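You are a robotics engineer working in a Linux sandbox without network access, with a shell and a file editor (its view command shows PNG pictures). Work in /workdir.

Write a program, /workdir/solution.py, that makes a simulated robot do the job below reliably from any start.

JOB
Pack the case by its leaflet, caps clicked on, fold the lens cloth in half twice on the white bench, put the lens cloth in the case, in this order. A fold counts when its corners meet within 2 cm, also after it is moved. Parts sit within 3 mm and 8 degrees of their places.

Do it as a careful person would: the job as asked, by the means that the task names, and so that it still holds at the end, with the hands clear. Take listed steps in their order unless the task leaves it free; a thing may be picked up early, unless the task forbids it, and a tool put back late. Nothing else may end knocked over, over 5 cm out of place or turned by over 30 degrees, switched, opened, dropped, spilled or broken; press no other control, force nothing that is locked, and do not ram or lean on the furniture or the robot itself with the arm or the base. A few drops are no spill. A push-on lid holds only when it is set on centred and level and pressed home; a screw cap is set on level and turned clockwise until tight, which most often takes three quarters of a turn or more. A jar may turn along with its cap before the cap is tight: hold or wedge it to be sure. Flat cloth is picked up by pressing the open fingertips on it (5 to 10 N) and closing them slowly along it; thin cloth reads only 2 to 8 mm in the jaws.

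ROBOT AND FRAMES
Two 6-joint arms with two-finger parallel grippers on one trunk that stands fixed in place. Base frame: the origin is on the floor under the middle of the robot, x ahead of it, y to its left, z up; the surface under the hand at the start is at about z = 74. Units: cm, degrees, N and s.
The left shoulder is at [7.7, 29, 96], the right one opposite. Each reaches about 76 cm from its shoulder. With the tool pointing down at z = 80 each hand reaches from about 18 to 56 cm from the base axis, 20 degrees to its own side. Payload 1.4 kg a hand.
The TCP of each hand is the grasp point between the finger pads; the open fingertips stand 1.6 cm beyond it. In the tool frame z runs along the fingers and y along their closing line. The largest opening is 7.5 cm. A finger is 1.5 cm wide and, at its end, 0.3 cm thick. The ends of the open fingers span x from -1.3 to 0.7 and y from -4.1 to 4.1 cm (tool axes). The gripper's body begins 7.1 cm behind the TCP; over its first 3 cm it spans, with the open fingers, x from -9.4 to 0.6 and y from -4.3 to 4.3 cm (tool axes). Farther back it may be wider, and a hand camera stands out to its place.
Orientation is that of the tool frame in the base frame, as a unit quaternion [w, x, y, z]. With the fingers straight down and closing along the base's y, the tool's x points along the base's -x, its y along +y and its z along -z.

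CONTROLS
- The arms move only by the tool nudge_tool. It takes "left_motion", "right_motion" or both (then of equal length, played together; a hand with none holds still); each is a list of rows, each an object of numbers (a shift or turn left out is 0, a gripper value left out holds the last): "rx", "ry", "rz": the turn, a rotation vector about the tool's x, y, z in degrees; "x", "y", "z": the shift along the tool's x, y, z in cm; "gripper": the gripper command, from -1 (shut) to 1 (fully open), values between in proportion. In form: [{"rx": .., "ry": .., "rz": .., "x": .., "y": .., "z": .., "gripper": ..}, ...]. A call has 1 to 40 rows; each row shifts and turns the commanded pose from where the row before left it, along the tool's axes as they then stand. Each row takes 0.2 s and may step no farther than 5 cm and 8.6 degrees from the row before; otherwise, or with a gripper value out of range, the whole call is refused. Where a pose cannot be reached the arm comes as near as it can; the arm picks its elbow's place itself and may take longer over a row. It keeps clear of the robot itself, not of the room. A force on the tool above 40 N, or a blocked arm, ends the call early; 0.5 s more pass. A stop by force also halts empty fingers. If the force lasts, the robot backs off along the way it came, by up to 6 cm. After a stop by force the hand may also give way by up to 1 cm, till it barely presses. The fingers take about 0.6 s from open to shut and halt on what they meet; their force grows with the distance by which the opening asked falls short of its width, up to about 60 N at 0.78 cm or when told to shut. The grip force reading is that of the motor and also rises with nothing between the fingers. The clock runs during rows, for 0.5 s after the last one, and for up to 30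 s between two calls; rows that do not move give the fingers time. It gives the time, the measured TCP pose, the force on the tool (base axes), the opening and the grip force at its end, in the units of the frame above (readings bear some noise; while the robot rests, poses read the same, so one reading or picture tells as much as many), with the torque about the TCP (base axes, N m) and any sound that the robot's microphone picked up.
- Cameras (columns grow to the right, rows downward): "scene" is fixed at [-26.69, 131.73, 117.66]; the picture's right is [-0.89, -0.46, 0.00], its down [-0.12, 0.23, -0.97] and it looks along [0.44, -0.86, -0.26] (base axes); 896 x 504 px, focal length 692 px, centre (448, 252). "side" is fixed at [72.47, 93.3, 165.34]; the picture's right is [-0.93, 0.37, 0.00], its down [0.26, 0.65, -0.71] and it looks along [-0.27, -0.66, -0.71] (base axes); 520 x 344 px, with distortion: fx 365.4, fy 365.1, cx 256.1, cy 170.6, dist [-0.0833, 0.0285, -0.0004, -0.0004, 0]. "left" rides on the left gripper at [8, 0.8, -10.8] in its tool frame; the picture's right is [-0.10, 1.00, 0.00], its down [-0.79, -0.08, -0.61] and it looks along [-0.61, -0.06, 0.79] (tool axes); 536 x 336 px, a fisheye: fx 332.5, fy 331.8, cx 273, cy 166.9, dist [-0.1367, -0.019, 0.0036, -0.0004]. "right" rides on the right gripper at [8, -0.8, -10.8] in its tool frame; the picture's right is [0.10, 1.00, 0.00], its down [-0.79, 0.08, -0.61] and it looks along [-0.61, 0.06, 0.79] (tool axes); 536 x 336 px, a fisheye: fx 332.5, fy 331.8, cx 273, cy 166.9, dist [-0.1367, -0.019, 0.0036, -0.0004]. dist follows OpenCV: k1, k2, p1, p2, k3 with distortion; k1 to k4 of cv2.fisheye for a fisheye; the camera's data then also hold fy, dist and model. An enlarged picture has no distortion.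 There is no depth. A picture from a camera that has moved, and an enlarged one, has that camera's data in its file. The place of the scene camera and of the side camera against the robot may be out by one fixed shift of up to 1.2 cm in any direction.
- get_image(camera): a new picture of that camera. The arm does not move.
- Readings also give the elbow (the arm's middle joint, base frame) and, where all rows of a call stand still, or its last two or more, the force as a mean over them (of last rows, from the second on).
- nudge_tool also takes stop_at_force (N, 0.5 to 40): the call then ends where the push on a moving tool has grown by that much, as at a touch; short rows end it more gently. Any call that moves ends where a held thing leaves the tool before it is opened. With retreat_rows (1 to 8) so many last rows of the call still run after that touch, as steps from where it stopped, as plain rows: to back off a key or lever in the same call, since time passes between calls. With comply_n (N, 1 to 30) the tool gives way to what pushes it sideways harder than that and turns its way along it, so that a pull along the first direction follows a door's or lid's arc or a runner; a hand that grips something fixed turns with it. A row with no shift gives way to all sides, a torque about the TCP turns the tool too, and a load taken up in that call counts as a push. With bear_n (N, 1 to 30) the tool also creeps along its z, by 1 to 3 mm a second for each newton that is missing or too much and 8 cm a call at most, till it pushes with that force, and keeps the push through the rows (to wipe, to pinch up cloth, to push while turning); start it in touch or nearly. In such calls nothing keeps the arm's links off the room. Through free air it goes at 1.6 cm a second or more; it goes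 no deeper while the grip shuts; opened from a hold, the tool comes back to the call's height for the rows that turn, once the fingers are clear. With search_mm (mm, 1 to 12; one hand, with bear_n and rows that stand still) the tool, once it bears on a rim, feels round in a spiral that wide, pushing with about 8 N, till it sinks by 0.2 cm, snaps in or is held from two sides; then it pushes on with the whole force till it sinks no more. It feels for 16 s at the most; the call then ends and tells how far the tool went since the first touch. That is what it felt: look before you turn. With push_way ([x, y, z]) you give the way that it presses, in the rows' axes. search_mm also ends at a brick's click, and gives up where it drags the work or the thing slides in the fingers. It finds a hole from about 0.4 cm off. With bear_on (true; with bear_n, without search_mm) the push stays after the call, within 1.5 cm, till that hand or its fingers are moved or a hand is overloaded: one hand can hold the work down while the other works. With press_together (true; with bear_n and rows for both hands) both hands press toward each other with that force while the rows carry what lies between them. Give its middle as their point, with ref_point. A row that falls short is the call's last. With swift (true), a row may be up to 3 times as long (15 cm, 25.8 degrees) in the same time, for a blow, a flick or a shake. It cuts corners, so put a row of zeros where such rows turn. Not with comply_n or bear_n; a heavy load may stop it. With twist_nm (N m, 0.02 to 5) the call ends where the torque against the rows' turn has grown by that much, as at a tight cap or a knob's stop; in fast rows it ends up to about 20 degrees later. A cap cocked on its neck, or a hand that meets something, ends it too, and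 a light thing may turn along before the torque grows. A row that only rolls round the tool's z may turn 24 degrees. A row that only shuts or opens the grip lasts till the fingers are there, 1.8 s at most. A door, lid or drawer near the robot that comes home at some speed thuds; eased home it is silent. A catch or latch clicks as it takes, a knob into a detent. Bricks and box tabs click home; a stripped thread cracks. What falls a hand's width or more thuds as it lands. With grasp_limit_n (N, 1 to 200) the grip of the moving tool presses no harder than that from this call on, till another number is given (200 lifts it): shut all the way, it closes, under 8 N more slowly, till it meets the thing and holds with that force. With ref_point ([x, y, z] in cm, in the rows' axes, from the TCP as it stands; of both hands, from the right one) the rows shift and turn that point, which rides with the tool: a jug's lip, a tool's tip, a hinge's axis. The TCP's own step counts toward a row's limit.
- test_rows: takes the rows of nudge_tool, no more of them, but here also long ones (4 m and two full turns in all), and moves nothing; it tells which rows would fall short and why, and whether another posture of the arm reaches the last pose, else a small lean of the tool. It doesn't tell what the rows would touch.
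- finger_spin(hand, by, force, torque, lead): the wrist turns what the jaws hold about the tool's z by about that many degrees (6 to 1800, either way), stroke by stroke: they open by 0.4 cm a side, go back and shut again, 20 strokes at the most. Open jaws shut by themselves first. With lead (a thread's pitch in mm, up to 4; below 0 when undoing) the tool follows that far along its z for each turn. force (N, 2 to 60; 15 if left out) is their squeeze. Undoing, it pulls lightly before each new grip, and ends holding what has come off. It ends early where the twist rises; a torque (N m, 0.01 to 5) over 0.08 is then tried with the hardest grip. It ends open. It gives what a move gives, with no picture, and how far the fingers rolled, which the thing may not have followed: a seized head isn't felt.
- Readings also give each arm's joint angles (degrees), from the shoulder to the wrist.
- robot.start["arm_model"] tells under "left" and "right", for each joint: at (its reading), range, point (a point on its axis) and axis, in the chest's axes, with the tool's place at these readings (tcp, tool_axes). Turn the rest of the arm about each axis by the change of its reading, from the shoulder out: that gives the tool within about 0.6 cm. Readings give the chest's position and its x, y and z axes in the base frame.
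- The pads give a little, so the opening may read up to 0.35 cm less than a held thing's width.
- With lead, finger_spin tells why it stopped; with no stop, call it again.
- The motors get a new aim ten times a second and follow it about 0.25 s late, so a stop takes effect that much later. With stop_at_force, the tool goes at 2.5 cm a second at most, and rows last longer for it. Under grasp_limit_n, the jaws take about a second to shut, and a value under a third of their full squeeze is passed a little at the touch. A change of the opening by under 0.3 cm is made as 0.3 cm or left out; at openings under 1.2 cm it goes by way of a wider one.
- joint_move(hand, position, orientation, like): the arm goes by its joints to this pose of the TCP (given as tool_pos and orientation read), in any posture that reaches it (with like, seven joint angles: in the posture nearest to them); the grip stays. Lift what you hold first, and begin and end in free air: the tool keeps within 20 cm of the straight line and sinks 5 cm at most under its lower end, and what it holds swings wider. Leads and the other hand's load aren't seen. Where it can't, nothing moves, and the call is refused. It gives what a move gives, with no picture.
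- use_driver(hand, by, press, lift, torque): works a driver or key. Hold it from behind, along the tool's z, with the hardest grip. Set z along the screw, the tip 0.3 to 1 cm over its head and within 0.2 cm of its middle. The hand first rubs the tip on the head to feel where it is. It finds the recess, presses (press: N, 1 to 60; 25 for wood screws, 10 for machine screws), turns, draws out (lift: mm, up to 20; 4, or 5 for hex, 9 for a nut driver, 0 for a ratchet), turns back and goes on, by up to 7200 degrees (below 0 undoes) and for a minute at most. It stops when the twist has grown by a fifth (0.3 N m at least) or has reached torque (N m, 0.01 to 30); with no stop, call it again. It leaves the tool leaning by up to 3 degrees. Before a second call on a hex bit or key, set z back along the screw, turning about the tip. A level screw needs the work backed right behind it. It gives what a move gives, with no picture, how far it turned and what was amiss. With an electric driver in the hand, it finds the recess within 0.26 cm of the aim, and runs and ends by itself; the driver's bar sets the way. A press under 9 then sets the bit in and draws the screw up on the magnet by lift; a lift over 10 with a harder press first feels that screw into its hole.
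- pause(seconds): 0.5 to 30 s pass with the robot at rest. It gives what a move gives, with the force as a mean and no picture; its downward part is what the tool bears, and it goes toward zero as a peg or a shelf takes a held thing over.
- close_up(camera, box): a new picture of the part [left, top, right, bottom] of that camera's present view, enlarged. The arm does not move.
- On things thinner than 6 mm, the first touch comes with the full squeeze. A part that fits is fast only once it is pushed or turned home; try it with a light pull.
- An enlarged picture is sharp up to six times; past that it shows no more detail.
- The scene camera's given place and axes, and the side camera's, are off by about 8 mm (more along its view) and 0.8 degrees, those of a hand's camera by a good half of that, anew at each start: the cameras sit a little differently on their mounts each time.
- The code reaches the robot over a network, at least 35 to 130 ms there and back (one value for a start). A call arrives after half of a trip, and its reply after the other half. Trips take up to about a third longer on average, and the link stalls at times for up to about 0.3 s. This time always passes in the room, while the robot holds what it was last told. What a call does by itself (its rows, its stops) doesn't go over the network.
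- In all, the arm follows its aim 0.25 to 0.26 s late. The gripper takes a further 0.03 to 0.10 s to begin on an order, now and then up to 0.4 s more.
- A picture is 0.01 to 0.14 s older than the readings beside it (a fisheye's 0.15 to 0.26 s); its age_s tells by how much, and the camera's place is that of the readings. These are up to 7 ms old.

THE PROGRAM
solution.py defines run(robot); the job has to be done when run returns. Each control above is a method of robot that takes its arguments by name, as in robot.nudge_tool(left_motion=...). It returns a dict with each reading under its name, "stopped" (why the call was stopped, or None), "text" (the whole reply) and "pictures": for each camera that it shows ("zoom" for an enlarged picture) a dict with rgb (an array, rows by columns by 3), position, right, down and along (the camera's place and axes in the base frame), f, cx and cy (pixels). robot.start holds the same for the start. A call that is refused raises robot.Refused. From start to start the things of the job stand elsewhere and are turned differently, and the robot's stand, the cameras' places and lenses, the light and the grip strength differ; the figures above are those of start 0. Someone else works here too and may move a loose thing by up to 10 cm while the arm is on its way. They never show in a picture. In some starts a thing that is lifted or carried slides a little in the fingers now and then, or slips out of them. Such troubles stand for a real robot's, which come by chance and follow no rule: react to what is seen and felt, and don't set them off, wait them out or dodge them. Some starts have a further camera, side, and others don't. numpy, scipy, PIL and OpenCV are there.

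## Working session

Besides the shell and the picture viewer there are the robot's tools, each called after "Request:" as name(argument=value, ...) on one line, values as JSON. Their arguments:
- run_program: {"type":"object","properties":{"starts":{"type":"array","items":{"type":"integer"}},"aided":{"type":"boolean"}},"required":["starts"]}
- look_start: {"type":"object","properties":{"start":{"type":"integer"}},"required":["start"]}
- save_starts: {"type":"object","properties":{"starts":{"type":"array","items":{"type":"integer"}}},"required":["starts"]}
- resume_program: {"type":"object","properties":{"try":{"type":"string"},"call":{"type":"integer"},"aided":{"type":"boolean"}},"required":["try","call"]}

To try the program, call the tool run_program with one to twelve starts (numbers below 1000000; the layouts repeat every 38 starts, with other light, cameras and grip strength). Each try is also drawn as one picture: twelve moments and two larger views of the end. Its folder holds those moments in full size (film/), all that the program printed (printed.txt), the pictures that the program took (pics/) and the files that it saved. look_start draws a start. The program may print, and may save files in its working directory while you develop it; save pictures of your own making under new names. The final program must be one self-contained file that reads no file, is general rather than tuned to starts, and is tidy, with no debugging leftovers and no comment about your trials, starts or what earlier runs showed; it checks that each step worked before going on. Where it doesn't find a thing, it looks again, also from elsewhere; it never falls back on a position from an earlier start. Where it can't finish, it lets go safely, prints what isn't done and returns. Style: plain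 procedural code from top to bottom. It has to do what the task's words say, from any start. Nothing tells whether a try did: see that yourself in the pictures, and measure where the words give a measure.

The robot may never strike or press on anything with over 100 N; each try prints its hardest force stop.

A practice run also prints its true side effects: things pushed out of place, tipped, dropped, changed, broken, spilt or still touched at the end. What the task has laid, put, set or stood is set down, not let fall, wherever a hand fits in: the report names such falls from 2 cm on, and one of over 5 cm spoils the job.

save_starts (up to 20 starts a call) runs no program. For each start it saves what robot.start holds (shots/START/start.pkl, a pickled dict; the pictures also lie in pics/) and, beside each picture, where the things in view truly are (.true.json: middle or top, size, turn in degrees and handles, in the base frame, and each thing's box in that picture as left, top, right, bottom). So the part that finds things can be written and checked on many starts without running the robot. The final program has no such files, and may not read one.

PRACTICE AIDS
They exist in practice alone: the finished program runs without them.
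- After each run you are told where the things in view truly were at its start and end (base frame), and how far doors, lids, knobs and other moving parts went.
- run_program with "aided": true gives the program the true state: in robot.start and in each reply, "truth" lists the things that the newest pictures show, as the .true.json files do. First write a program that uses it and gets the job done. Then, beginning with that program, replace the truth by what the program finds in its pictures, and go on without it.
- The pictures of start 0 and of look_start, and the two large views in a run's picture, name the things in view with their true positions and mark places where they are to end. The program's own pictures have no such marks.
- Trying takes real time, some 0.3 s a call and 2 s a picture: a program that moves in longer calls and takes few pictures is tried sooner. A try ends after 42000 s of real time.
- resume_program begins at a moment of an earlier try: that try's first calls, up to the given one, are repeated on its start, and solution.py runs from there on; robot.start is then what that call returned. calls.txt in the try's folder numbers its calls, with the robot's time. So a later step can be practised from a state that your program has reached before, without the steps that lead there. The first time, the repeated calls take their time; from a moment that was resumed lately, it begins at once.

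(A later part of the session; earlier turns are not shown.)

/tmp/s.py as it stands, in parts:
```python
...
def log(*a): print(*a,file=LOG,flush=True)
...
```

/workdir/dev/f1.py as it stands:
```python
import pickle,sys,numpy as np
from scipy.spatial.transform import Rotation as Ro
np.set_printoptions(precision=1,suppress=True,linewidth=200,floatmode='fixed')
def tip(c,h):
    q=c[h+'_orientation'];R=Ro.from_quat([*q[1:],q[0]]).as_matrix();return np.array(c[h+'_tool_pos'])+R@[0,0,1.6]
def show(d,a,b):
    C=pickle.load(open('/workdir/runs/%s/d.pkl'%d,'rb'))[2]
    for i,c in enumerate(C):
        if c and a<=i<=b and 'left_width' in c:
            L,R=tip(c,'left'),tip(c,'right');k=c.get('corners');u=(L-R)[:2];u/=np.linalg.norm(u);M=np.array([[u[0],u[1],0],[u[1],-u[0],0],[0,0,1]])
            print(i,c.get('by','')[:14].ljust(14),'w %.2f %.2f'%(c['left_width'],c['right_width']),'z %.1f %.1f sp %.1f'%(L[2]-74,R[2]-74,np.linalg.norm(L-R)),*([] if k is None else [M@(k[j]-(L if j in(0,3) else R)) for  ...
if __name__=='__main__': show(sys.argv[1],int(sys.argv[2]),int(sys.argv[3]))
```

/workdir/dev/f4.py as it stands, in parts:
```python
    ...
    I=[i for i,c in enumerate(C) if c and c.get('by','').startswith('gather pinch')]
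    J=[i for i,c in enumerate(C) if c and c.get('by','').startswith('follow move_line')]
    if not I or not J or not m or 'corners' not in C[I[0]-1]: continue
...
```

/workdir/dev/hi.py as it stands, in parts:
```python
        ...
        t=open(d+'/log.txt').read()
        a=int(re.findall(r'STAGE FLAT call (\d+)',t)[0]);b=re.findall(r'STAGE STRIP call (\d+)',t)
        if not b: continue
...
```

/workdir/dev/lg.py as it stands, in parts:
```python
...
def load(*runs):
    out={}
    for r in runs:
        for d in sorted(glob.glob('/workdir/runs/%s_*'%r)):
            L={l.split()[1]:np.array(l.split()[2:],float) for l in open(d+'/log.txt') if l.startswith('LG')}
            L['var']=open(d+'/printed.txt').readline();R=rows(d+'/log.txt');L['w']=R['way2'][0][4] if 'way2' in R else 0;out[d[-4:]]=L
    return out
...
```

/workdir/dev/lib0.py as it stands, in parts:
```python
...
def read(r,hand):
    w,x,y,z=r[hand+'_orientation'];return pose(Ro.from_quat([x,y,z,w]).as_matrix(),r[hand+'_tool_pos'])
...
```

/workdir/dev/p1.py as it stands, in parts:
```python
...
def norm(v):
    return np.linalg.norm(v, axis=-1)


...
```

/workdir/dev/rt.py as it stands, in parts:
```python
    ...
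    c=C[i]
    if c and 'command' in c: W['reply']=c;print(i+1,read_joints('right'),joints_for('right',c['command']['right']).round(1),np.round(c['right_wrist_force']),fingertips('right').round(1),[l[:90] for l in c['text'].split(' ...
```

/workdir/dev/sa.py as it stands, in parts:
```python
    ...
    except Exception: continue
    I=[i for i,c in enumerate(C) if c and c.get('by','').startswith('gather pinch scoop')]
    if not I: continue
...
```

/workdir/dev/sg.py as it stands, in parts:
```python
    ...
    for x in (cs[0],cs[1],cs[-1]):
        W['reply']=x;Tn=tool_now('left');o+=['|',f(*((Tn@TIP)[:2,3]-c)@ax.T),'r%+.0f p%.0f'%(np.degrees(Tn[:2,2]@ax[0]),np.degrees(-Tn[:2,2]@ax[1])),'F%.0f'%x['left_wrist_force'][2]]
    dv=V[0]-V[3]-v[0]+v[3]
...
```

```bash
cd /workdir/dev; sed -i "s/I=\[i for i,c in enumerate(C) if c and c.get('by','').startswith('gather pinch scoop')\]/n0=int(re.search(r'STAGE STRIP call (\\\\d+)',open(d+'\/log.txt').read())[1]);I=[i for i,c in enumerate(C) if c and i>n0 and c.get('by','').startswith('gather pinch')]/" sa.py; python3 sa.py 109 110 112 113 117 118 119 | awk 'NR<=16 || NR%3==0'
```

```text
119:4316 dv 2.0 du -1.8 -0.6 -0.5  [ 0.4 -2.7  2.4  1.3  9.6 10.2] [  0.2 -12.4   2.2   1.3   7.6   8.8] (0.21, 0.24) g -0.1 n -1.2 ['0 35', '0 40']
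109:3310 dv 1.8 du -1.8 -0.4 -0.4  [ 0.3 -2.9  2.2  1.2  7.8  9.3] [-0.8 -9.9  2.2  1.3  7.5  8.2] (0.22, 0.21) g 0.4 n 0.0 None
112:3602 dv 1.7 du -1.3 -0.3 -0.3  [ 0.7 -3.0  2.4  1.3  6.1 11.6] [  0.1 -12.8   2.3   1.3   7.2   9.0] (0.29, 0.43) g 0.9 n -0.3 None
119:4322 dv 1.5 du -1.3 -0.4 -0.3  [ 0.5 -2.9  2.4  1.4  9.7 13.0] [  0.4 -11.5   2.3   1.2   7.2   9.6] (0.47, 0.4) g 0.8 n 0.2 ['0 35', '0 40']
118:4285 dv 1.2 du -1.4 -0.5 -0.3  [ 0.3 -2.5  2.5  1.2  7.3  8.4] [  0.1 -10.9   2.1   1.3   6.0   7.0] (0.24, 0.42) g 0.6 n 0.2 ['0 35', '-12 45']
113:3697 dv 1.1 du -0.8 -0.2 -0.2  [ 1.4 -3.1  2.6  1.2 12.0 12.0] [  0.3 -10.8   2.3   1.3   8.3   9.4] (0.45, 0.43) g 0.4 n -0.0 None
119:4310 dv 1.0 du -0.9 -0.3 -0.2  [ 0.9 -3.4  2.6  1.2  8.8 10.5] [  0.4 -10.5   2.1   1.2   6.0   9.6] (0.23, 0.36) g 1.9 n 0.3 ['0 35', '0 40']
110:3453 dv 0.9 du -1.0 -0.5 -0.4  [ 0.8 -2.3  2.3  1.3  5.5  9.7] [  0.7 -11.9   2.0   1.2   5.9   7.7] (0.23, 0.26) g 0.2 n -0.2 None
117:4249 dv 0.8 du -0.9 -0.5 -0.5  [ 0.6 -2.9  2.3  1.3  7.9 10.7] [  0.2 -11.6   2.1   1.3   7.6  10.1] (0.22, 0.37) g -0.4 n 0.0 ['0 35', '0 40']
109:3234 dv 0.7 du -0.7 -0.3 -0.5  [ 0.6 -2.5  2.2  1.3  6.5  9.0] [ -0.5 -10.3   2.3   1.2   5.9   9.3] (0.18, 0.37) g 0.1 n 0.0 None
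113:3710 dv 0.7 du -0.8 -0.4 -0.5  [ 0.5 -2.3  2.1  1.2  5.1  8.5] [  0.8 -12.4   2.0   1.3   6.5   7.8] (0.42, 0.25) g -0.6 n 0.0 None
112:3576 dv 0.5 du -0.6 -0.3 -0.5  [ 0.7 -2.7  2.1  1.3  7.0 10.1] [ -0.5 -10.6   2.1   1.3   7.2   8.5] (0.26, 0.24) g 0.0 n -0.1 None
112:3614 dv 0.4 du -1.2 -0.3 -0.3  [ 0.8 -2.9  2.4  1.2 12.8 13.4] [ 0.1 -9.3  2.0  1.2  7.0  9.7] (0.22, 0.42) g 1.4 n 0.0 None
117:4229 dv 0.4 du -1.0 -0.5 -0.3  [ 1.2 -2.9  1.9  1.3  6.3 10.9] [ -0.0 -11.1   2.4   1.1   8.2  10.9] (0.42, 0.35) g 0.3 n -0.2 ['0 35', '0 40']
118:4270 dv 0.4 du -0.6 -0.5 -0.3  [ 0.7 -2.9  2.2  1.2  9.5  9.5] [  1.5 -11.5   2.0   1.2   6.8  10.2] (0.22, 0.4) g -2.9 n 0.0 ['0 35', '0 40']
110:3430 dv 0.3 du -0.4 -0.3 -0.3  [ 0.8 -2.7  2.2  1.5  6.9  8.7] [  0.8 -11.2   2.2   1.2   7.5   7.9] (0.3, 0.43) g -0.0 n 0.0 None
112:3545 dv 0.3 du -0.7 -0.6 -0.5  [ 1.4 -2.8  2.4  1.2 10.3 13.6] [  0.3 -10.3   1.9   1.2   6.0   9.2] (0.22, 0.41) g 0.0 n 0.2 None
113:3717 dv 0.2 du -0.8 -0.6 -0.3  [ 0.8 -2.8  2.3  1.3  8.2  8.5] [  0.4 -11.9   2.2   1.2   7.8   9.2] (0.2, 0.37) g -0.1 n -0.1 None
113:3690 dv 0.2 du -0.8 -0.2 -0.5  [ 0.4 -2.6  2.6  1.2  9.1 10.6] [-0.1 -8.9  2.0  1.3  8.1  9.0] (0.34, 0.28) g 0.6 n -1.2 None
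118:4276 dv 0.2 du -0.6 -0.4 -0.6  [ 0.6 -2.4  2.1  1.2  7.1 11.0] [  0.6 -12.3   2.2   1.3   6.4   8.5] (0.42, 0.45) g 0.6 n -0.2 ['0 35', '0 40']
112:3507 dv 0.1 du -0.1 -0.2 -0.2  [ 1.4 -2.9  2.3  1.4  7.6  9.8] [  0.5 -10.9   2.2   1.4   7.3   6.4] (0.45, 0.26) g 0.7 n -0.1 None
119:4324 dv 0.1 du -0.3 -0.3 -0.3  [ 0.6 -2.6  2.6  1.2 11.0 11.7] [  0.6 -12.5   2.2   1.2   6.7  10.2] (0.42, 0.39) g 0.5 n -0.5 ['0 35', '0 40']
109:3222 dv 0.1 du -0.3 -0.4 -0.3  [ 0.8 -2.9  2.4  1.4  7.6  9.5] [  0.2 -12.9   2.0   1.4   8.0  10.8] (0.36, 0.25) g 0.2 n -0.5 None
109:3336 dv 0.1 du -0.5 -0.4 -0.5  [ 0.7 -2.7  2.1  1.3  8.4  9.8] [  0.7 -12.6   2.2   1.3   7.6  10.3] (0.4, 0.43) g -0.3 n -0.4 None
112:3564 dv 0.1 du -0.2 -0.2 -0.3  [ 0.5 -2.8  2.5  1.3 10.0 12.1] [  0.6 -12.7   2.2   1.2   8.5  10.4] (0.48, 0.34) g 0.4 n -0.2 None
117:4255 dv 0.1 du -0.8 -0.5 -0.4  [ 0.7 -3.1  2.4  1.3  8.0  9.2] [  0.1 -10.8   1.9   1.3   6.5   8.9] (0.46, 0.42) g 0.8 n -0.1 ['12 40', '0 40']
119:4327 dv 0.1 du -0.3 -0.3 -0.3  [ 1.0 -2.7  2.5  1.2 10.4  9.4] [  0.5 -11.9   2.4   1.2   7.1   9.2] (0.44, 0.21) g 0.0 n -0.2 ['0 35', '0 40']
118:4279 dv 0.0 du -0.3 -0.3 -0.3  [ 0.7 -2.3  2.6  1.2  6.9  9.9] [  0.8 -12.3   2.5   1.3   8.4   9.3] (0.88, 0.26) g -0.2 n -0.2 ['0 35', '0 40']
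109:3317 dv 0.0 du -0.3 -0.2 -0.2  [ 1.4 -3.1  2.5  1.2  9.2 10.7] [  0.3 -10.6   2.3   1.2   7.3  10.3] (0.2, 0.4) g 0.2 n 0.1 None
110:3426 dv 0.0 du -0.3 -0.3 -0.3  [ 0.9 -2.8  2.0  1.2  8.4  8.8] [  0.3 -11.8   1.9   1.2   7.5   9.0] (0.47, 0.43) g 1.5 n 0.0 None
112:3500 dv 0.0 du -0.5 -0.5 -0.5  [ 0.8 -2.6  2.3  1.2  8.6  9.9] [-0.4 -9.7  2.1  1.2  7.7  9.2] (0.22, 0.4) g 0.3 n 0.1 None
113:3714 dv 0.0 du -0.4 -0.3 -0.3  [ 0.5 -3.1  2.4  1.2  9.1  8.5] [  0.5 -12.1   2.1   1.2   6.1   8.0] (0.49, 0.4) g 0.4 n 0.0 None
117:4240 dv 0.0 du -0.4 -0.4 -0.4  [ 0.8 -3.1  2.3  1.2  6.0  9.0] [  0.3 -11.4   2.2   1.3   8.0   7.6] (0.48, 0.28) g 0.4 n 0.0 ['0 35', '0 40']
118:4271 dv 0.0 du -0.2 -0.2 -0.2  [ 0.7 -2.4  2.5  1.2  8.8  9.8] [ -0.1 -11.0   2.0   1.2   5.6   8.5] (0.46, 0.44) g 0.4 n -0.0 ['0 35', '0 40']
119:4326 dv 0.0 du -0.4 -0.4 -0.4  [ 0.7 -2.7  2.3  1.2  7.7  7.3] [ -0.3 -11.4   2.1   1.2   7.6   9.4] (0.44, 0.41) g 0.0 n -0.2 ['0 35', '0 40']
109:3196 dv -0.1 du -0.4 -0.3 -0.4  [ 0.4 -3.0  2.2  1.2  6.2 10.3] [ -0.9 -10.6   2.4   1.2   7.6  10.9] (0.43, 0.4) g 1.3 n -0.1 None
112:3538 dv -0.1 du -0.4 -0.4 -0.4  [ 0.6 -2.6  2.3  1.3  7.4 10.1] [ -0.7 -10.3   2.4   1.2   9.6  10.0] (0.49, 0.39) g 0.6 n 0.0 None
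113:3689 dv -0.1 du -0.2 -0.5 -0.1  [ 0.5 -2.3  1.8  1.3  8.0 12.2] [  0.3 -12.9   2.1   1.4   5.7   7.6] (0.22, 0.18) g -0.6 n -2.4 None
```

```bash
cd /workdir/dev; cat > sb.py <<'EOF'
from f1 import *
import re
for n in sys.argv[1:]:
    d='/workdir/runs/'+n.replace(':','_start');C=pickle.load(open(d+'/d.pkl','rb'))[2]
    n0=int(re.search(r'STAGE STRIP call (\d+)',open(d+'/log.txt').read())[1]);i0=[i for i,c in enumerate(C) if c and i>n0 and c.get('by','').startswith('gather pinch')][0]
    k=[c['corners'] for c in C[:i0] if c and 'corners' in c][-1]
    u=(k[0]+k[3]-k[1]-k[2]);u[2]=0;u/=np.linalg.norm(u);M=np.array([u,[-u[1],u[0],0],[0,0,1]])
    print(n)
    for i in range(i0-1,i0+6):
        c=C[i]
        if c: print('  ',c['by'][:12],'w %.2f %.2f'%(c['left_width'],c['right_width']),'F',c['left_wrist_force'][2],'L',M@(tip(c,'left')-k[2]),'c0',M@(c['corners'][0]-k[0]),'c1',M@(c['corners'][1]-k[2]),'c2',M@(c['corners'][2]-k[2]),'STOP'*bool(c['stopped']))
EOF
python3 sb.py 119:4316 109:3310 112:3602 119:4322 118:4285 113:3697 119:4310 119:4324 119:4327
```

```text
119:4316
   press bear_d w 5.88 5.88 F 9.6 L [ 0.4 -2.7 -0.1] c0 [0.0 0.0 0.0] c1 [-0.3 -1.2  0.1] c2 [0.0 0.0 0.0] 
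   gather pinch w 1.26 1.26 F 10.2 L [ 2.7 -2.9 -0.2] c0 [-0.5  0.2  0.0] c1 [ 2.1 -1.9  0.1] c2 [ 2.5 -0.6 -0.1] 
   press pinch w 1.23 1.29 F 11.5 L [ 2.7 -2.9 -0.2] c0 [-0.5  0.2  0.0] c1 [ 2.1 -1.9  0.1] c2 [ 2.5 -0.6 -0.1] 
   press pinch w 1.26 1.29 F 3.8 L [ 2.7 -3.0 -0.1] c0 [-0.5  0.2  0.0] c1 [ 2.1 -1.9  0.1] c2 [ 2.5 -0.6 -0.1] 
   gather pinch w 0.21 0.24 F 3.6 L [ 2.8 -3.1 -0.1] c0 [-1.8  1.6 -0.1] c1 [ 2.7 -2.0  0.4] c2 [ 2.7 -0.6  0.2] 
   press pinch w 0.21 0.24 F 4.4 L [ 2.8 -3.1 -0.1] c0 [-1.8  1.6 -0.1] c1 [ 2.7 -2.0  0.4] c2 [ 2.7 -0.6  0.2] 
   press pinch w 0.21 0.24 F 1.2 L [ 2.8 -3.2 -0.0] c0 [-1.8  1.6 -0.1] c1 [ 2.7 -2.0  0.4] c2 [ 2.7 -0.7  0.2] 
109:3310
   press bear_d w 5.87 5.89 F 7.8 L [ 0.3 -2.9  0.5] c0 [0.0 0.0 0.0] c1 [0.6 0.0 0.1] c2 [0.0 0.0 0.0] 
   gather pinch w 1.18 1.33 F 9.3 L [ 2.6 -3.1  0.4] c0 [-0.4  0.1  0.0] c1 [ 1.6 -1.0  0.7] c2 [ 0.9 -1.4 -0.1] 
   press pinch w 1.18 1.34 F 9.2 L [ 2.6 -3.1  0.4] c0 [-0.4  0.1  0.0] c1 [ 1.6 -1.0  0.7] c2 [ 0.9 -1.4 -0.1] 
   press pinch w 1.18 1.34 F 2.6 L [ 2.5 -3.1  0.5] c0 [-0.4  0.1  0.0] c1 [ 1.6 -1.0  0.7] c2 [ 0.9 -1.5 -0.1] 
   gather pinch w 0.22 0.21 F 2.7 L [ 2.5 -3.2  0.5] c0 [-1.8  1.7 -0.1] c1 [ 2.4 -1.0  0.9] c2 [ 1.0 -1.7  0.0] 
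   press pinch w 0.22 0.21 F 2.7 L [ 2.5 -3.2  0.5] c0 [-1.8  1.7 -0.1] c1 [ 2.4 -1.0  0.9] c2 [ 1.0 -1.7  0.0] 
   press pinch w 0.22 0.21 F 0.0 L [ 2.6 -3.2  0.6] c0 [-1.8  1.7 -0.1] c1 [ 2.5 -1.1  0.9] c2 [ 1.1 -1.6  0.0] 
112:3602
   press bear_d w 5.87 5.87 F 6.1 L [ 0.7 -3.0  0.5] c0 [0.0 0.0 0.0] c1 [ 0.0 -0.3  0.1] c2 [0.0 0.0 0.0] 
   gather pinch w 1.26 1.33 F 11.6 L [ 3.1 -3.0  0.3] c0 [-0.3  0.2  0.0] c1 [ 2.1 -0.9  0.6] c2 [ 1.9 -0.7  0.0] 
   press pinch w 1.26 1.37 F 12.3 L [ 3.1 -3.0  0.3] c0 [-0.3  0.2  0.0] c1 [ 2.1 -0.9  0.6] c2 [ 1.9 -0.7  0.0] 
   press pinch w 1.30 1.33 F 5.1 L [ 3.0 -3.2  0.4] c0 [-0.3  0.2  0.0] c1 [ 2.0 -0.9  0.7] c2 [ 1.9 -0.7  0.0] 
   gather pinch w 0.47 0.43 F 3.6 L [ 3.1 -3.2  0.4] c0 [-1.0  1.3 -0.1] c1 [ 2.9 -0.9  0.8] c2 [ 2.8 -0.6  0.1] 
   press pinch w 0.47 0.43 F 4.0 L [ 3.1 -3.2  0.4] c0 [-1.0  1.2 -0.1] c1 [ 2.9 -0.9  0.8] c2 [ 2.8 -0.6  0.1] 
   press pinch w 0.29 0.43 F 0.5 L [ 3.1 -3.3  0.5] c0 [-1.3  1.8 -0.1] c1 [ 3.0 -1.0  0.8] c2 [ 3.1 -0.6  0.1] 
119:4322
   press bear_d w 5.87 5.83 F 9.7 L [ 0.5 -2.9  0.6] c0 [0.0 0.0 0.0] c1 [0.1 0.2 0.0] c2 [0.0 0.0 0.0] 
   gather pinch w 1.35 1.22 F 13.0 L [ 2.9 -2.9  0.4] c0 [-0.3  0.1  0.0] c1 [ 1.7 -0.4  0.6] c2 [ 2.1 -0.3  0.0] 
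   press pinch w 1.35 1.23 F 12.6 L [ 2.9 -2.9  0.4] c0 [-0.3  0.1  0.0] c1 [ 1.7 -0.4  0.6] c2 [ 2.1 -0.3  0.0] 
   press pinch w 1.35 1.23 F 4.4 L [ 2.8 -3.0  0.6] c0 [-0.3  0.1  0.0] c1 [ 1.7 -0.4  0.6] c2 [ 2.1 -0.3  0.0] 
   gather pinch w 0.47 0.42 F 4.4 L [ 2.9 -3.1  0.6] c0 [-1.3  1.5 -0.1] c1 [ 2.4 -0.3  0.6] c2 [ 3.0 -0.3  0.0] 
   press pinch w 0.47 0.40 F 3.9 L [ 2.9 -3.1  0.6] c0 [-1.3  1.5 -0.1] c1 [ 2.4 -0.3  0.6] c2 [ 3.0 -0.3  0.0] 
   press pinch w 0.47 0.40 F 1.2 L [ 3.0 -3.1  0.7] c0 [-1.3  1.5 -0.1] c1 [ 2.4 -0.4  0.6] c2 [ 3.0 -0.4  0.0] 
118:4285
   press bear_d w 5.89 5.89 F 7.3 L [ 0.3 -2.5  0.3] c0 [0.0 0.0 0.0] c1 [0.3 0.2 0.0] c2 [0.0 0.0 0.0] 
   gather pinch w 1.25 1.31 F 8.4 L [ 2.9 -2.6  0.1] c0 [-0.3  0.0  0.0] c1 [ 3.0 -0.3  0.6] c2 [ 2.2 -0.6 -0.1] 
   press pinch w 1.25 1.32 F 8.2 L [ 2.9 -2.5  0.1] c0 [-0.3  0.0  0.0] c1 [ 3.1 -0.3  0.6] c2 [ 2.2 -0.6 -0.1] 
   press pinch w 1.26 1.32 F 1.8 L [ 2.8 -2.6  0.2] c0 [-0.3  0.0  0.0] c1 [ 3.0 -0.3  0.6] c2 [ 2.2 -0.6 -0.1] 
   gather pinch w 0.24 0.43 F 1.6 L [ 2.7 -2.7  0.3] c0 [-1.4  0.8 -0.1] c1 [ 3.5 -0.6  1.2] c2 [ 3.5 -0.7  0.0] 
   press pinch w 0.24 0.42 F 2.0 L [ 2.7 -2.7  0.3] c0 [-1.4  0.8 -0.1] c1 [ 3.5 -0.6  1.2] c2 [ 3.5 -0.7  0.0] 
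   press pinch w 0.24 0.42 F 0.2 L [ 2.7 -2.7  0.3] c0 [-1.4  0.8 -0.1] c1 [ 3.5 -0.7  1.2] c2 [ 3.4 -0.8  0.0] 
113:3697
   press bear_d w 5.88 5.89 F 12.0 L [ 1.4 -3.1 -0.2] c0 [0.0 0.0 0.0] c1 [ 0.3 -0.0  0.1] c2 [0.0 0.0 0.0] 
   gather pinch w 1.20 1.30 F 12.0 L [ 4.0 -3.4 -0.3] c0 [-0.2 -0.0  0.0] c1 [ 2.0 -0.8  0.6] c2 [ 2.2 -0.6  0.1] 
   press pinch w 1.20 1.32 F 13.4 L [ 3.9 -3.4 -0.3] c0 [-0.2 -0.0  0.0] c1 [ 2.0 -0.8  0.6] c2 [ 2.2 -0.6  0.1] 
   press pinch w 1.21 1.31 F 6.2 L [ 3.8 -3.6 -0.2] c0 [-0.2 -0.0  0.0] c1 [ 2.0 -0.8  0.6] c2 [ 2.2 -0.6  0.1] 
   gather pinch w 0.49 0.43 F 3.7 L [ 3.9 -3.6 -0.2] c0 [-0.2 -0.0  0.0] c1 [ 2.5 -0.8  0.5] c2 [ 2.8 -0.7  0.1] 
   press pinch w 0.49 0.43 F 3.2 L [ 3.9 -3.6 -0.2] c0 [-0.2 -0.0  0.0] c1 [ 2.5 -0.8  0.5] c2 [ 2.8 -0.7  0.1] 
   press pinch w 0.45 0.43 F 2.7 L [ 4.0 -3.8 -0.1] c0 [-0.9  1.1 -0.1] c1 [ 2.6 -1.1  0.4] c2 [ 3.0 -0.8  0.1] 
119:4310
   press bear_d w 5.88 5.85 F 8.8 L [ 0.9 -3.4  0.8] c0 [0.0 0.0 0.0] c1 [-0.3  0.3  0.0] c2 [0.0 0.0 0.0] 
   gather pinch w 1.21 1.18 F 10.5 L [ 3.5 -3.2  0.6] c0 [-0.2 -0.0  0.0] c1 [ 1.9 -0.5  0.9] c2 [ 3.3 -0.7  1.0] 
   press pinch w 1.21 1.19 F 10.2 L [ 3.5 -3.2  0.6] c0 [-0.2 -0.0  0.0] c1 [ 1.9 -0.5  0.9] c2 [ 3.3 -0.7  1.0] 
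   press pinch w 1.22 1.19 F 2.9 L [ 3.5 -3.4  0.7] c0 [-0.2 -0.0  0.0] c1 [ 2.0 -0.5  0.9] c2 [ 3.4 -0.7  0.9] 
   gather pinch w 0.37 0.37 F 1.4 L [ 3.5 -3.5  0.8] c0 [-0.4  0.3  0.0] c1 [ 3.0 -0.4  0.7] c2 [ 3.2 -1.1  1.4] 
   press pinch w 0.34 0.36 F 2.7 L [ 3.5 -3.5  0.8] c0 [-0.6  0.6  0.0] c1 [ 3.0 -0.4  0.7] c2 [ 3.2 -1.1  1.4] 
   press pinch w 0.23 0.36 F 0.6 L [ 3.7 -3.6  0.9] c0 [-0.9  1.0  0.0] c1 [ 3.1 -0.4  0.7] c2 [ 3.2 -1.1  1.5] 
119:4324
   press bear_d w 5.88 5.88 F 11.0 L [ 0.6 -2.6  0.4] c0 [0.0 0.0 0.0] c1 [ 0.4 -0.5  0.1] c2 [0.0 0.0 0.0] 
   gather pinch w 1.22 1.22 F 11.7 L [ 3.1 -2.7  0.3] c0 [-0.3  0.2  0.0] c1 [ 2.7 -0.7  0.6] c2 [ 2.4 -0.1  0.0] 
   press pinch w 1.22 1.22 F 10.9 L [ 3.1 -2.7  0.3] c0 [-0.3  0.2  0.0] c1 [ 2.7 -0.7  0.6] c2 [ 2.4 -0.1  0.0] 
   press pinch w 1.22 1.22 F 5.4 L [ 3.0 -2.8  0.4] c0 [-0.3  0.2  0.0] c1 [ 2.7 -0.8  0.6] c2 [ 2.4 -0.1  0.0] 
   gather pinch w 0.42 0.42 F 3.3 L [ 3.1 -2.9  0.4] c0 [-0.3  0.2  0.0] c1 [ 3.1 -0.7  0.5] c2 [ 3.2 -0.1 -0.1] 
   press pinch w 0.42 0.39 F 4.4 L [ 3.1 -2.9  0.4] c0 [-0.3  0.2  0.0] c1 [ 3.1 -0.7  0.5] c2 [ 3.2 -0.1 -0.1] 
   press pinch w 0.42 0.39 F 1.7 L [ 3.0 -3.0  0.5] c0 [-0.3  0.2  0.0] c1 [ 3.1 -0.7  0.5] c2 [ 3.1 -0.2 -0.1] 
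119:4327
   press bear_d w 5.85 5.85 F 10.4 L [ 1.0 -2.7  0.3] c0 [0.0 0.0 0.0] c1 [ 0.3 -0.2  0.1] c2 [0.0 0.0 0.0] 
   gather pinch w 1.25 1.25 F 9.4 L [ 3.5 -2.8  0.2] c0 [-0.3 -0.3  0.0] c1 [ 2.8 -1.2  0.2] c2 [ 2.8 -0.8  0.0] 
   press pinch w 1.25 1.25 F 11.4 L [ 3.5 -2.9  0.2] c0 [-0.3 -0.3  0.0] c1 [ 2.8 -1.2  0.2] c2 [ 2.8 -0.8  0.0] 
   press pinch w 1.25 1.25 F 3.5 L [ 3.5 -3.0  0.3] c0 [-0.3 -0.3  0.0] c1 [ 2.8 -1.2  0.2] c2 [ 2.8 -0.8  0.0] 
   gather pinch w 0.44 0.21 F 4.7 L [ 3.5 -3.0  0.4] c0 [-0.3 -0.3  0.0] c1 [ 3.1 -1.2  0.2] c2 [ 3.1 -0.9  0.0] 
   press pinch w 0.44 0.21 F 4.9 L [ 3.5 -3.0  0.4] c0 [-0.3 -0.3  0.0] c1 [ 3.1 -1.2  0.2] c2 [ 3.1 -0.9  0.0] 
   press pinch w 0.44 0.21 F 1.5 L [ 3.6 -3.0  0.4] c0 [-0.3 -0.3  0.0] c1 [ 3.2 -1.3  0.3] c2 [ 3.2 -0.9  0.1] 
```

```bash
cd /workdir/runs; for r in $(seq 84 118); do r=$(printf %03d $r); echo -n "$r: "; for d in ${r}_*; do head -1 $d/printed.txt 2>/dev/null | grep -o "^{.*}" ; done | sort | uniq -c | tr '\n' ' ' | tr -s ' ' | cut -c1-260; echo; done
```

```text
084: 
085: 
086: 
087: 
088: 
089: 
090: 
091: 
092: 
093: 
094: 
095:  6 {'inl': 1.1} 6 {'inl': 1.5} 

096: 
097:  3 {'GAPE': 7.2, 'HEM': array([4.9, 0.6]), 'STROKE': 6.1} 3 {'SHUT': 0.22} 2 {'SINGLE': 1} 

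098: 
099: 
100:  1 {'HEM': array([ 1.7, -0.9])} 1 {'HEM': array([ 3.2, -1.2])} 1 {'HEM': array([1.2, 0.6])} 1 {'HEM': array([3.2, 2.1])} 1 {'HEM': array([4.7, 2.1])} 1 {'HEM': array([5.2, 0.6])} 

101:  4 {'EDGE': 1.9} 4 {} 

102:  3 {'BACK': 3.6, 'SKIM': 2} 3 {'BACK': 3.6} 3 {} 

103:  2 {'KINDS': 'CCU'} 1 {'KINDS': 'CCV'} 1 {'KINDS': 'UUC'} 2 {'KINDS': 'UUV'} 2 {'KINDS': 'VVC'} 1 {'KINDS': 'VVU'} 

104:  5 {'EDGE': {'left': 3.2, 'right': 1.5}, 'BEHIND': 2} 5 {'EDGE': {'left': 4.6, 'right': 1.3}, 'BEHIND': 2, 'ASIDE': 1.5} 

105: 
106: 
107:  6 {'GAPE': 5.9, 'STAND': 2.1, 'TILT': 4.0, 'SWING': 0.4} 6 {'GAPE': 5.9, 'STAND': 2.1, 'TILT': 4.0} 

108:  2 {'DRIFT': -0.25} 2 {'DRIFT': 0.25} 2 {'ROLL': {'left': 45, 'right': 45}} 2 {'SKEW': -10} 2 {'SKEW': 10} 2 {'SWING': 1.4} 

109:  2 {'FORCE': 1, 'INSIDE': 2.5, 'WIDE': 1.2} 2 {'FORCE': 1, 'INSIDE': 5, 'WIDE': 1.2} 2 {'FORCE': 1, 'INSIDE': 5, 'WIDE': 5} 2 {'FORCE': 4, 'INSIDE': 2.5, 'WIDE': 1.2} 2 {'FORCE': 4, 'INSIDE': 5, 'WIDE': 1.2} 2 {'FORCE': 4, 'INSIDE': 5, 'WIDE': 5} 

110: 
111: 
112:  3 {'GRIP': 'crease', 'RUN': 2.5} 3 {'GRIP': 'crease', 'RUN': 4.5} 3 {'GRIP': 'loop', 'RUN': 2.5} 3 {'GRIP': 'loop', 'RUN': 4.5} 

113:  6 {'GRIP': array([ 0. , -4.2])} 6 {'GRIP': array([ 2.5, -4.2])} 

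114: 
115:  6 {'DI': 0.6, 'LP': 35} 6 {'DI': 1.6} 

116:  6 {'DI': -0.45} 6 {'DI': -0.8} 

117:  4 {'H0': 0.4, 'H1': -0.3} 4 {'H0': 0.7, 'H1': 0.2} 4 {'H0': 1.3, 'H1': 0} 

118: 
```

```bash
cd /workdir/runs; grep -l "SHUT" 0[7-9]*/solution.py 1*/solution.py | cut -c1-3 | uniq; grep -n "SHUT" $(ls -d 097_*|head -1)/solution.py; cd ../dev; for d in ../runs/097_*; do head -1 $d/printed.txt | cut -c1-40; done; python3 stg.py 097 | cut -c1-200; for r in 085 088 090 092 094 098 099 105 114; do echo "== $r"; awk '/^def pinch/{p=1} p&&/gather|set_fingers|squeeze|widths/{print} /^def /&&!/^def pinch/{p=0}' $(ls -d ../runs/${r}_*|head -1)/solution.py | cut -c1-130 | tail -7; done
```

```text
097
1631:SHUT = 0
1788:    return pinch(downs, GAPE, inward, SHUT)
2398:A=dict(SHUT=.22);B=dict(GAPE=7.2,HEM=np.array((4.9,.6)),STROKE=6.1);C=dict(SINGLE=1)
{'SHUT': 0.22}
{'SHUT': 0.22}
{'SHUT': 0.22}
{'GAPE': 7.2, 'HEM': array([4.9, 0.6]), 
{'GAPE': 7.2, 'HEM': array([4.9, 0.6]), 
{'GAPE': 7.2, 'HEM': array([4.9, 0.6]), 
{'SINGLE': 1}
{'SINGLE': 1}
fold 1 gap 0.0 -0.4 shear -0.4 -0.5 rel2
097:2056 |st +.4 +1.0 n +.4 |sh +.4 +1.2 z 0.3 0.1 w 0.21 0.36 |wa +.1 +1.1 |rel 03 +.2 +1.2 12 +.0 +1.2 P +.2 -1.0 z 1.2 1.1 = 2.4 > 2.4
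097:2063 |st +.4 +.5 n -.0 |sh +.1 +.7 z 0.5 0.1 w 0.22 0.19 |wa +.2 +.7 |rel 03 +.0 +.7 12 +.8 -.1 P -.1 -.7 z 1.0 0.5 = 1.4 > 1.3
097:2082 |st +.5 -.1 n -.3 |sh +.3 +.0 z 0.4 0.1 w 0.29 0.38 |wa +.2 +.1 |rel 03 +.4 +.2 12 +.7 -.3 P -.2 +.4 z 0.8 0.5 = 0.9 > 0.9
097:2094 |st +1.7 -2.5 n -.1 |sh +2.2 -2.4 z 0.2 0.1 w 0.23 0.30 |wa +2.4 -2.2 |rel 03 +3.3 -1.4 12 +2.8 -.3 P -1.3 +1.1 z 1.0 0.1 = 4.7 > 4.7
097:2101 |st +.4 +.5 n +.1 |sh +.2 +.8 z 0.2 0.1 w 0.24 0.28 |wa +.1 +.8 |rel 03 +.7 +.8 12 +3.4 +.4 P -.5 -.3 z 0.8 0.7 = 3.5 > 4.3
097:2120 |st +.3 +.3 n -.5 |sh +.4 +.2 z 0.5 0.1 w 0.09 0.58 |wa +.4 +.2 |rel 03 +.3 +.4 12 +1.1 -.4 P -2.6 -.2 z 0.3 1.4 = 3.5 > 3.5
097:2132 |sh -25.1 -.8 z 0.1 0.1 w 0.20 7.49 |rel 03 -12.4 -.8 12 -27.7 +3.7 P -6.3 -25.9 z 0.1 0.1 = 36.0
097:2139 |sh -25.0 -.7 z 0.1 0.1 w 0.18 7.50 |rel 03 -11.3 -1.3 12 -27.6 +3.9 P -7.0 -25.5 z 0.1 0.1 = 35.8
097:2158 |st +.4 +.0 n -.4 |sh +.5 +.0 z 0.4 0.1 w 0.20 0.44 |wa +.5 +.3 |rel 03 +.5 +.5 12 +.7 -.4 P +.4 +.2 z 1.0 1.0 = 1.4 > 1.5
== 085
    W['squeeze'].update(dict.fromkeys(hands, 200))
    widths = np.r_[np.arange(width, 1.25, -.35), 0, 0]
    steps = np.outer((width - np.maximum(widths, .6)) / 2 + OPT['lead'], sweep)
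    if not send({hand: [joints_for(hand, shift(*step) @ W['command'][hand]) for step in steps] for hand in hands}, widths):
== 088
    W['squeeze'].update(dict.fromkeys(hands, 200))
== 090
    W['squeeze'].update(dict.fromkeys(hands, 200))
== 092
    W['squeeze'].update(dict.fromkeys(hands, 200))
    widths = np.r_[np.arange(width, 1.25, -.35), 0, 0]
    steps = np.outer((width - np.maximum(widths, .6)) / 2 + OPT['lead'], sweep)
    if not send({hand: [joints_for(hand, shift(*step) @ W['command'][hand]) for step in steps] for hand in hands}, widths):
== 094
    W['squeeze'].update(dict.fromkeys(hands, 200))
    widths = np.arange(width, OPT['easew'], -.35)
    steps = np.outer((width - widths) / 2 + OPT['lead'], sweep)
    send({hand: [joints_for(hand, shift(*step) @ W['command'][hand]) for step in steps] for hand in hands}, widths)
== 098
    W['squeeze'].update(dict.fromkeys(hands, 200))
    widths = np.arange(width, 1.25, -.35 if any(sweep) else -.2)
    gather(hands, widths, np.c_[np.outer((width - widths) / 2 + 1.3, sweep), (widths - width) / 20])
    gather(hands, np.zeros(2))
== 099
    W['squeeze'].update(dict.fromkeys(hands, 200))
    widths = np.arange(width, 1.25, -.35 if any(sweep) else -.2)
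    gather(hands, widths, np.c_[np.outer((width - widths) / 2 + 1.3, sweep), (widths - width) / 20])
    gather(hands, np.zeros(2))
== 105
    W['squeeze'].update(dict.fromkeys(hands, 200))
    widths = np.arange(width, 1.25, -.35 if any(sweep) else -.2)
    gather(hands, widths, np.c_[np.outer((width - widths) / 2 + 1.3, sweep), (widths - width) / 20])
    gather(hands, np.zeros(2))
            gather([hand], np.zeros(3))
== 114
    W['squeeze'].update(dict.fromkeys(hands, 200))
    widths = np.arange(width, 1.25, -.35 if any(sweep) else -.2)
    gather(hands, widths, np.c_[np.outer((width - widths) / 2 + 1.3, sweep), (widths - width) / 20])
    gather(hands, np.zeros(2))
            gather([hand], np.zeros(3))
```

```bash
cd /workdir/dev; grep -l "aim again" ../runs/1[01][0-9]_*/log.txt | cut -d/ -f3 | tr '\n' ' '; echo; ls -d ../runs/11[02-9]_* | wc -l; cat > sc2.py <<'EOF'
from f1 import *
import re
for n in sys.argv[1:]:
    d='/workdir/runs/'+n.replace(':','_start');C=pickle.load(open(d+'/d.pkl','rb'))[2]
    n0=int(re.search(r'STAGE FLAT call (\d+)',open(d+'/log.txt').read())[1]);i0=[i for i,c in enumerate(C) if c and i>n0 and c.get('by','').startswith('gather pinch')][0]
    k=[c['corners'] for c in C[:i0] if c and 'corners' in c][-1]
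    u=(k[2]+k[3]-k[1]-k[0]);u[2]=0;u/=np.linalg.norm(u);M=np.array([u,[-u[1],u[0],0],[0,0,1]])
    print(n,re.search('fold 1 gap \S+ \S+ shear \S+',open(d+'/printed.txt').read())[0])
    for i in range(i0-1,i0+40):
        c=C[i]
        if c and c['by'].startswith('follow move'): break
        if c and c['by'][:9] in('press bea','gather pi') or c and c['by']=='follow glide_all': print('  ',c['by'][:12],'w %.2f %.2f'%(c['left_width'],c['right_width']),'F',c['left_wrist_force'][2],c['right_wrist_force'][2],'L',M@(tip(c,'left')-(k[0]+k[3])/2),'R',M@(tip(c,'right')-(k[1]+k[2])/2),'0312',((c['corners']-k)@u)[[0,3,1,2]],'STOP'*bool(c['stopped']))
EOF
python3 sc2.py 119:4310 119:4316
```

```text
101_start2360 119_start4310 119_start4316 119_start4325 
108
119:4310 fold 1 gap 1.9 0.3 shear 0.3
   press bear_d w 4.29 4.17 F 8.7 9.5 L [-0.2 -0.9  0.1] R [-0.1  1.8  0.3] 0312 [0.0 0.0 0.0 0.0] 
   gather pinch w 1.39 1.31 F 8.3 9.2 L [-0.7 -0.8  0.0] R [-0.1  1.7  0.4] 0312 [ 0.9 -1.1  1.4 -1.5] 
   gather pinch w 0.06 0.16 F 4.4 2.3 L [-0.7 -0.8  0.1] R [0.0 1.9 0.5] 0312 [ 1.6 -2.1  1.5 -1.7] 
   follow glide w 0.06 0.16 F -3.3 -2.7 L [-0.7 -0.8  1.7] R [0.1 2.0 2.0] 0312 [ 1.5 -1.6  1.5 -1.8] 
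   follow glide w 0.06 0.16 F -2.9 -1.1 L [-0.7 -0.8  3.7] R [0.1 1.9 1.9] 0312 [ 2.3 -2.3  1.6 -2.0] 
   press bear_d w 4.59 0.16 F 7.8 -1.2 L [-0.3 -0.8  0.1] R [0.1 1.9 1.9] 0312 [ 2.2 -2.3  1.6 -1.9] 
   gather pinch w 1.39 0.16 F 11.7 -1.6 L [-0.8 -0.7  0.0] R [0.1 1.9 1.9] 0312 [ 3.5 -4.3  1.5 -1.8] 
   gather pinch w 0.16 0.16 F 3.5 -1.7 L [-0.6 -0.7  0.1] R [0.1 1.9 1.9] 0312 [ 3.1 -5.1  1.6 -2.1] 
   follow glide w 0.16 0.16 F -4.0 -0.8 L [-0.7 -0.7  1.7] R [0.1 2.0 1.9] 0312 [ 2.9 -5.5  1.6 -2.2] 
   follow glide w 0.16 0.16 F -4.3 -2.0 L [-0.9 -0.7  3.6] R [0.0 1.9 3.4] 0312 [ 3.4 -6.5  2.0 -2.7] 
119:4316 fold 1 gap -0.1 -1.2 shear 0.3
   press bear_d w 4.30 4.27 F 10.4 8.8 L [-0.2 -0.6 -0.1] R [-0.5  1.4  0.3] 0312 [0.0 0.0 0.0 0.0] 
   gather pinch w 1.23 1.40 F 11.4 9.4 L [-0.6 -0.6 -0.1] R [-1.1  1.5  0.2] 0312 [ 1.2 -1.6  1.6 -0.7] 
   gather pinch w 0.14 0.00 F 2.7 3.8 L [-0.4 -0.6 -0.0] R [-1.0  1.7  0.4] 0312 [ 1.8 -2.2  1.3 -0.4] 
   follow glide w 0.14 0.00 F -2.9 -1.8 L [-0.5 -0.5  1.3] R [-1.0  1.8  1.8] 0312 [ 1.5 -2.5  1.2 -0.3] 
   follow glide w 0.14 0.00 F -2.4 -1.6 L [-0.5 -0.5  1.3] R [-1.3  1.7  3.3] 0312 [ 1.5 -2.5  1.2 -0.3] 
   press bear_d w 0.14 4.62 F -1.7 10.2 L [-0.5 -0.5  1.3] R [-0.7  1.2  0.3] 0312 [ 1.5 -2.5  1.2 -0.3] 
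   gather pinch w 0.14 1.33 F -1.7 8.5 L [-0.5 -0.5  1.3] R [-0.9  1.3  0.3] 0312 [ 1.8 -2.4  2.8 -2.1] 
   gather pinch w 0.14 0.17 F -2.5 2.3 L [-0.5 -0.5  1.3] R [-0.8  1.4  0.5] 0312 [ 1.9 -2.3  2.6 -2.3] 
   follow glide w 0.14 0.17 F -1.8 -3.2 L [-0.5 -0.5  1.3] R [-0.6  1.5  1.9] 0312 [ 1.8 -2.3  3.1 -2.2] 
   follow glide w 0.14 0.17 F -3.2 -2.2 L [-0.7 -0.5  3.3] R [-0.6  1.5  3.7] 0312 [ 2.3 -3.2  3.7 -2.5] /workdir/dev/sc2.py:8: SyntaxWarning: invalid escape sequence '\S'
  print(n,re.search('fold 1 gap \S+ \S+ shear \S+',open(d+'/printed.txt').read())[0])
```

```bash
cd /workdir/dev; cat > sd.py <<'EOF'
from f1 import *
import re,glob
for r in sys.argv[1:]:
  for d in sorted(glob.glob('/workdir/runs/%s_*'%r)):
    try: C=pickle.load(open(d+'/d.pkl','rb'))[2];n0=int(re.search(r'STAGE FLAT call (\d+)',open(d+'/log.txt').read())[1])
    except Exception: continue
    for h in('left','right'):
        s=['%d%s:%.2f'%(i,c['by'].split()[1][:2],c[h+'_width']) for i,c in enumerate(C) if c and i>n0 and c.get(h+'_width',1)<.105]
        if s: print(d[-13:],h,*s[:14])
EOF
python3 sd.py 101 107 108 109 110 112 113 114 115 116 117 118 119; cat p5.py
```

```text
101_start2360 left 59gl:0.00 60gl:0.00
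108_start3070 left 114pi:0.00 115pi:0.00 116pi:0.00
# ---------------------------------------------------------------- planning the packing

ORDER = ('loupe', 'tin', 'blower', 'brush', 'cleaner', 'swab tube', 'tin cap', 'swab cap', 'cleaner cap')
# For each cap: the part it closes, the height of its seat on that part and the height of the neck's top.
CAP = {'tin cap': ('tin', 2.37, 3.2), 'swab cap': ('swab tube', 5.92, 6.86), 'cleaner cap': ('cleaner', 6.04, 7.04)}
# For each part: the radius where it is held, heights of the fingertips over its foot, and the squeeze (N).
HOLD = {'loupe': (1.8, (2.0,), 45), 'tin': (2.3, (1.5,), 45), 'blower': (2.25, (2.3, 3.0), 25),
        'brush': (1.1, (2.2, 3.0), 45), 'cleaner': (1.68, (2.6, 3.9), 40), 'swab tube': (1.28, (2.8, 4.1), 40),
        'tin cap': (2.4, (.2,), 35), 'swab cap': (1.39, (.25,), 35), 'cleaner cap': (1.44, (.5, 1.1), 35)}
PITCHES = (-42, -34, -10, 0, 10, 20, 28, 35, 41, 46, 50, 54, 58)
TURNS = np.array([twist([0, 0, 0, 0, 0, yaw]) for yaw in range(-180, 180, 10)])
EYE = np.array([8, 0, -10.8])       # the hand's camera in the tool frame


def goal_of(name):
    """Where a part belongs."""
    if name in CAP:
        return goal_of(CAP[name][0]) @ shift(z=CAP[name][1])
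    return W['scene']['case'] @ shift(*POCKET[name][:2], CASE_FLOOR)


def hold_of(name, tip, pitch):
    """The tool's pose in the frame of a part that it holds with its fingertips at this height."""
    s, c = np.sin(np.radians(pitch)), np.cos(np.radians(pitch))
    return tool([-(.9 if name in CAP or name == 'tin' else .5) * s, 0, tip + 1.6 * c + .75 * abs(s)], 0, pitch)


def hold_costs(hand, name, hold, frames, spare):
    """For each pose of the part, the least cost at which the hand holds it so, and the index of the turn for that."""
    poses = np.array(frames)[:, None] @ TURNS @ hold
    room = np.minimum(joint_room(hand, poses), joint_room(hand, shift(z=4) @ poses) + 2)
    cost = np.where((room > 0) & (poses[..., 2, 2] < -.45),
                    1.2 * np.exp(-room / 6) + .001 * abs(joints_for(hand, poses)[..., 5]), np.inf)
    fine = np.isfinite(cost)
    if fine.any():
        body = np.vstack([hand_points(2 * HOLD[name][0] + spare), [(11.5, y, -21) for y in (-3.5, 0, 3.5)]])
        sight = placed_points(poses[fine], np.outer(np.linspace(.25, 1, 7), EYE - [0, 0, 4]))
        cost[fine] += (crowding(placed_points(poses[fine], body), [name])
                       + .6 * (floor_under(sight, 0, [name]) > sight[..., 2]).any(1))
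    return cost.min(1), cost.argmin(1)


def free_stands(name):
    """Poses in which the part could stand on the bench for a while."""
    places = apply(W['scene']['case'], grid_points(np.arange(-26, 7, 4), np.arange(-30, 27, 4), 0))
    return [shift(*p) for p in places[(floor_under(places, 5.5, [name]) == BENCH) & (places[:, 0] > W['front'] + 4)]
            if not len(W['cloth']) or cv2.pointPolygonTest(np.float32(W['cloth']), tuple(p[:2]), True) < -4]


def plan_move(name):
    """The hand, its hold, and the part's pose at both ends of the move: to its place, or to a stand on the way there."""
    holds = [(hand, hold_of(name, tip, pitch), .05 * (hand != W['active']) + (pitch - 12) ** 2 / 5000 + tip / 20
              + .3 * sum(miss[:2] == (name, hand) and abs(miss[2] - pitch) < 9 for miss in W['missed']))
             for hand in SIDE for tip in HOLD[name][1] for pitch in PITCHES]
    start, goal, extra = W['scene'][name], goal_of(name), np.array([h[2] for h in holds])

    def costs(frames, spare):
        return map(np.array, zip(*(hold_costs(hand, name, hold, frames, spare) for hand, hold, _ in holds)))

    (leave, leave_turn), (arrive, arrive_turn) = costs([start], 1.6), costs([goal], .7)
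    i = (leave[:, 0] + arrive[:, 0] + extra).argmin()
    cost, end = leave[i, 0] + arrive[i, 0], goal @ TURNS[arrive_turn[i, 0]]
    stands = free_stands(name) if cost > leave.min() + arrive.min() + .6 else []
    if stands:
        pause, pause_turn = costs(stands, 1.6)
        first, second = pause + leave + extra[:, None], pause + arrive + extra[:, None]
        k = (first.min(0) + second.min(0)).argmin()
        j, last = first[:, k].argmin(), second[:, k].argmin()
        by_stand = max(leave[j, 0], pause[j, k]) + max(arrive[last, 0], pause[last, k]) + .3
        if by_stand < cost:
            i, cost, end = j, by_stand, stands[k] @ TURNS[pause_turn[j, k]]
    if cost > 12:
        raise Trouble('no hand can bring the %s to its place' % name)
    return *holds[i][:2], start @ TURNS[leave_turn[i, 0]], end


def plan_stand(hand, name):
    """The best pose in which to stand the held part on the bench, as upright as the hand can have it."""
    pitch = heading(inv(W['grip']))[1]
    lean = twist([0, 0, 0, 0, pitch - np.clip(pitch, PITCHES[0], PITCHES[-2]), 0])
    lean[2, 3] = -apply(lean, part_points(name))[:, 2].min()
    stands = np.reshape(free_stands(name), (-1, 4, 4))
    cost, turn = hold_costs(hand, name, lean @ inv(W['grip']), stands, 1.6)
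    cost += norm(stands[:, :3, 3] - tool_now(hand)[:3, 3]) / 50
    return cheapest(zip(cost, stands @ TURNS[turn] @ lean), 'set the %s down' % name)[0]

Traceback (most recent call last):
  File "/workdir/dev/sd.py", line 8, in <module>
    s=['%d%s:%.2f'%(i,c['by'].split()[1][:2],c[h+'_width']) for i,c in enumerate(C) if c and i>n0 and c.get(h+'_width',1)<.105]
                      ~^^^^^^
KeyError: 'by'
```

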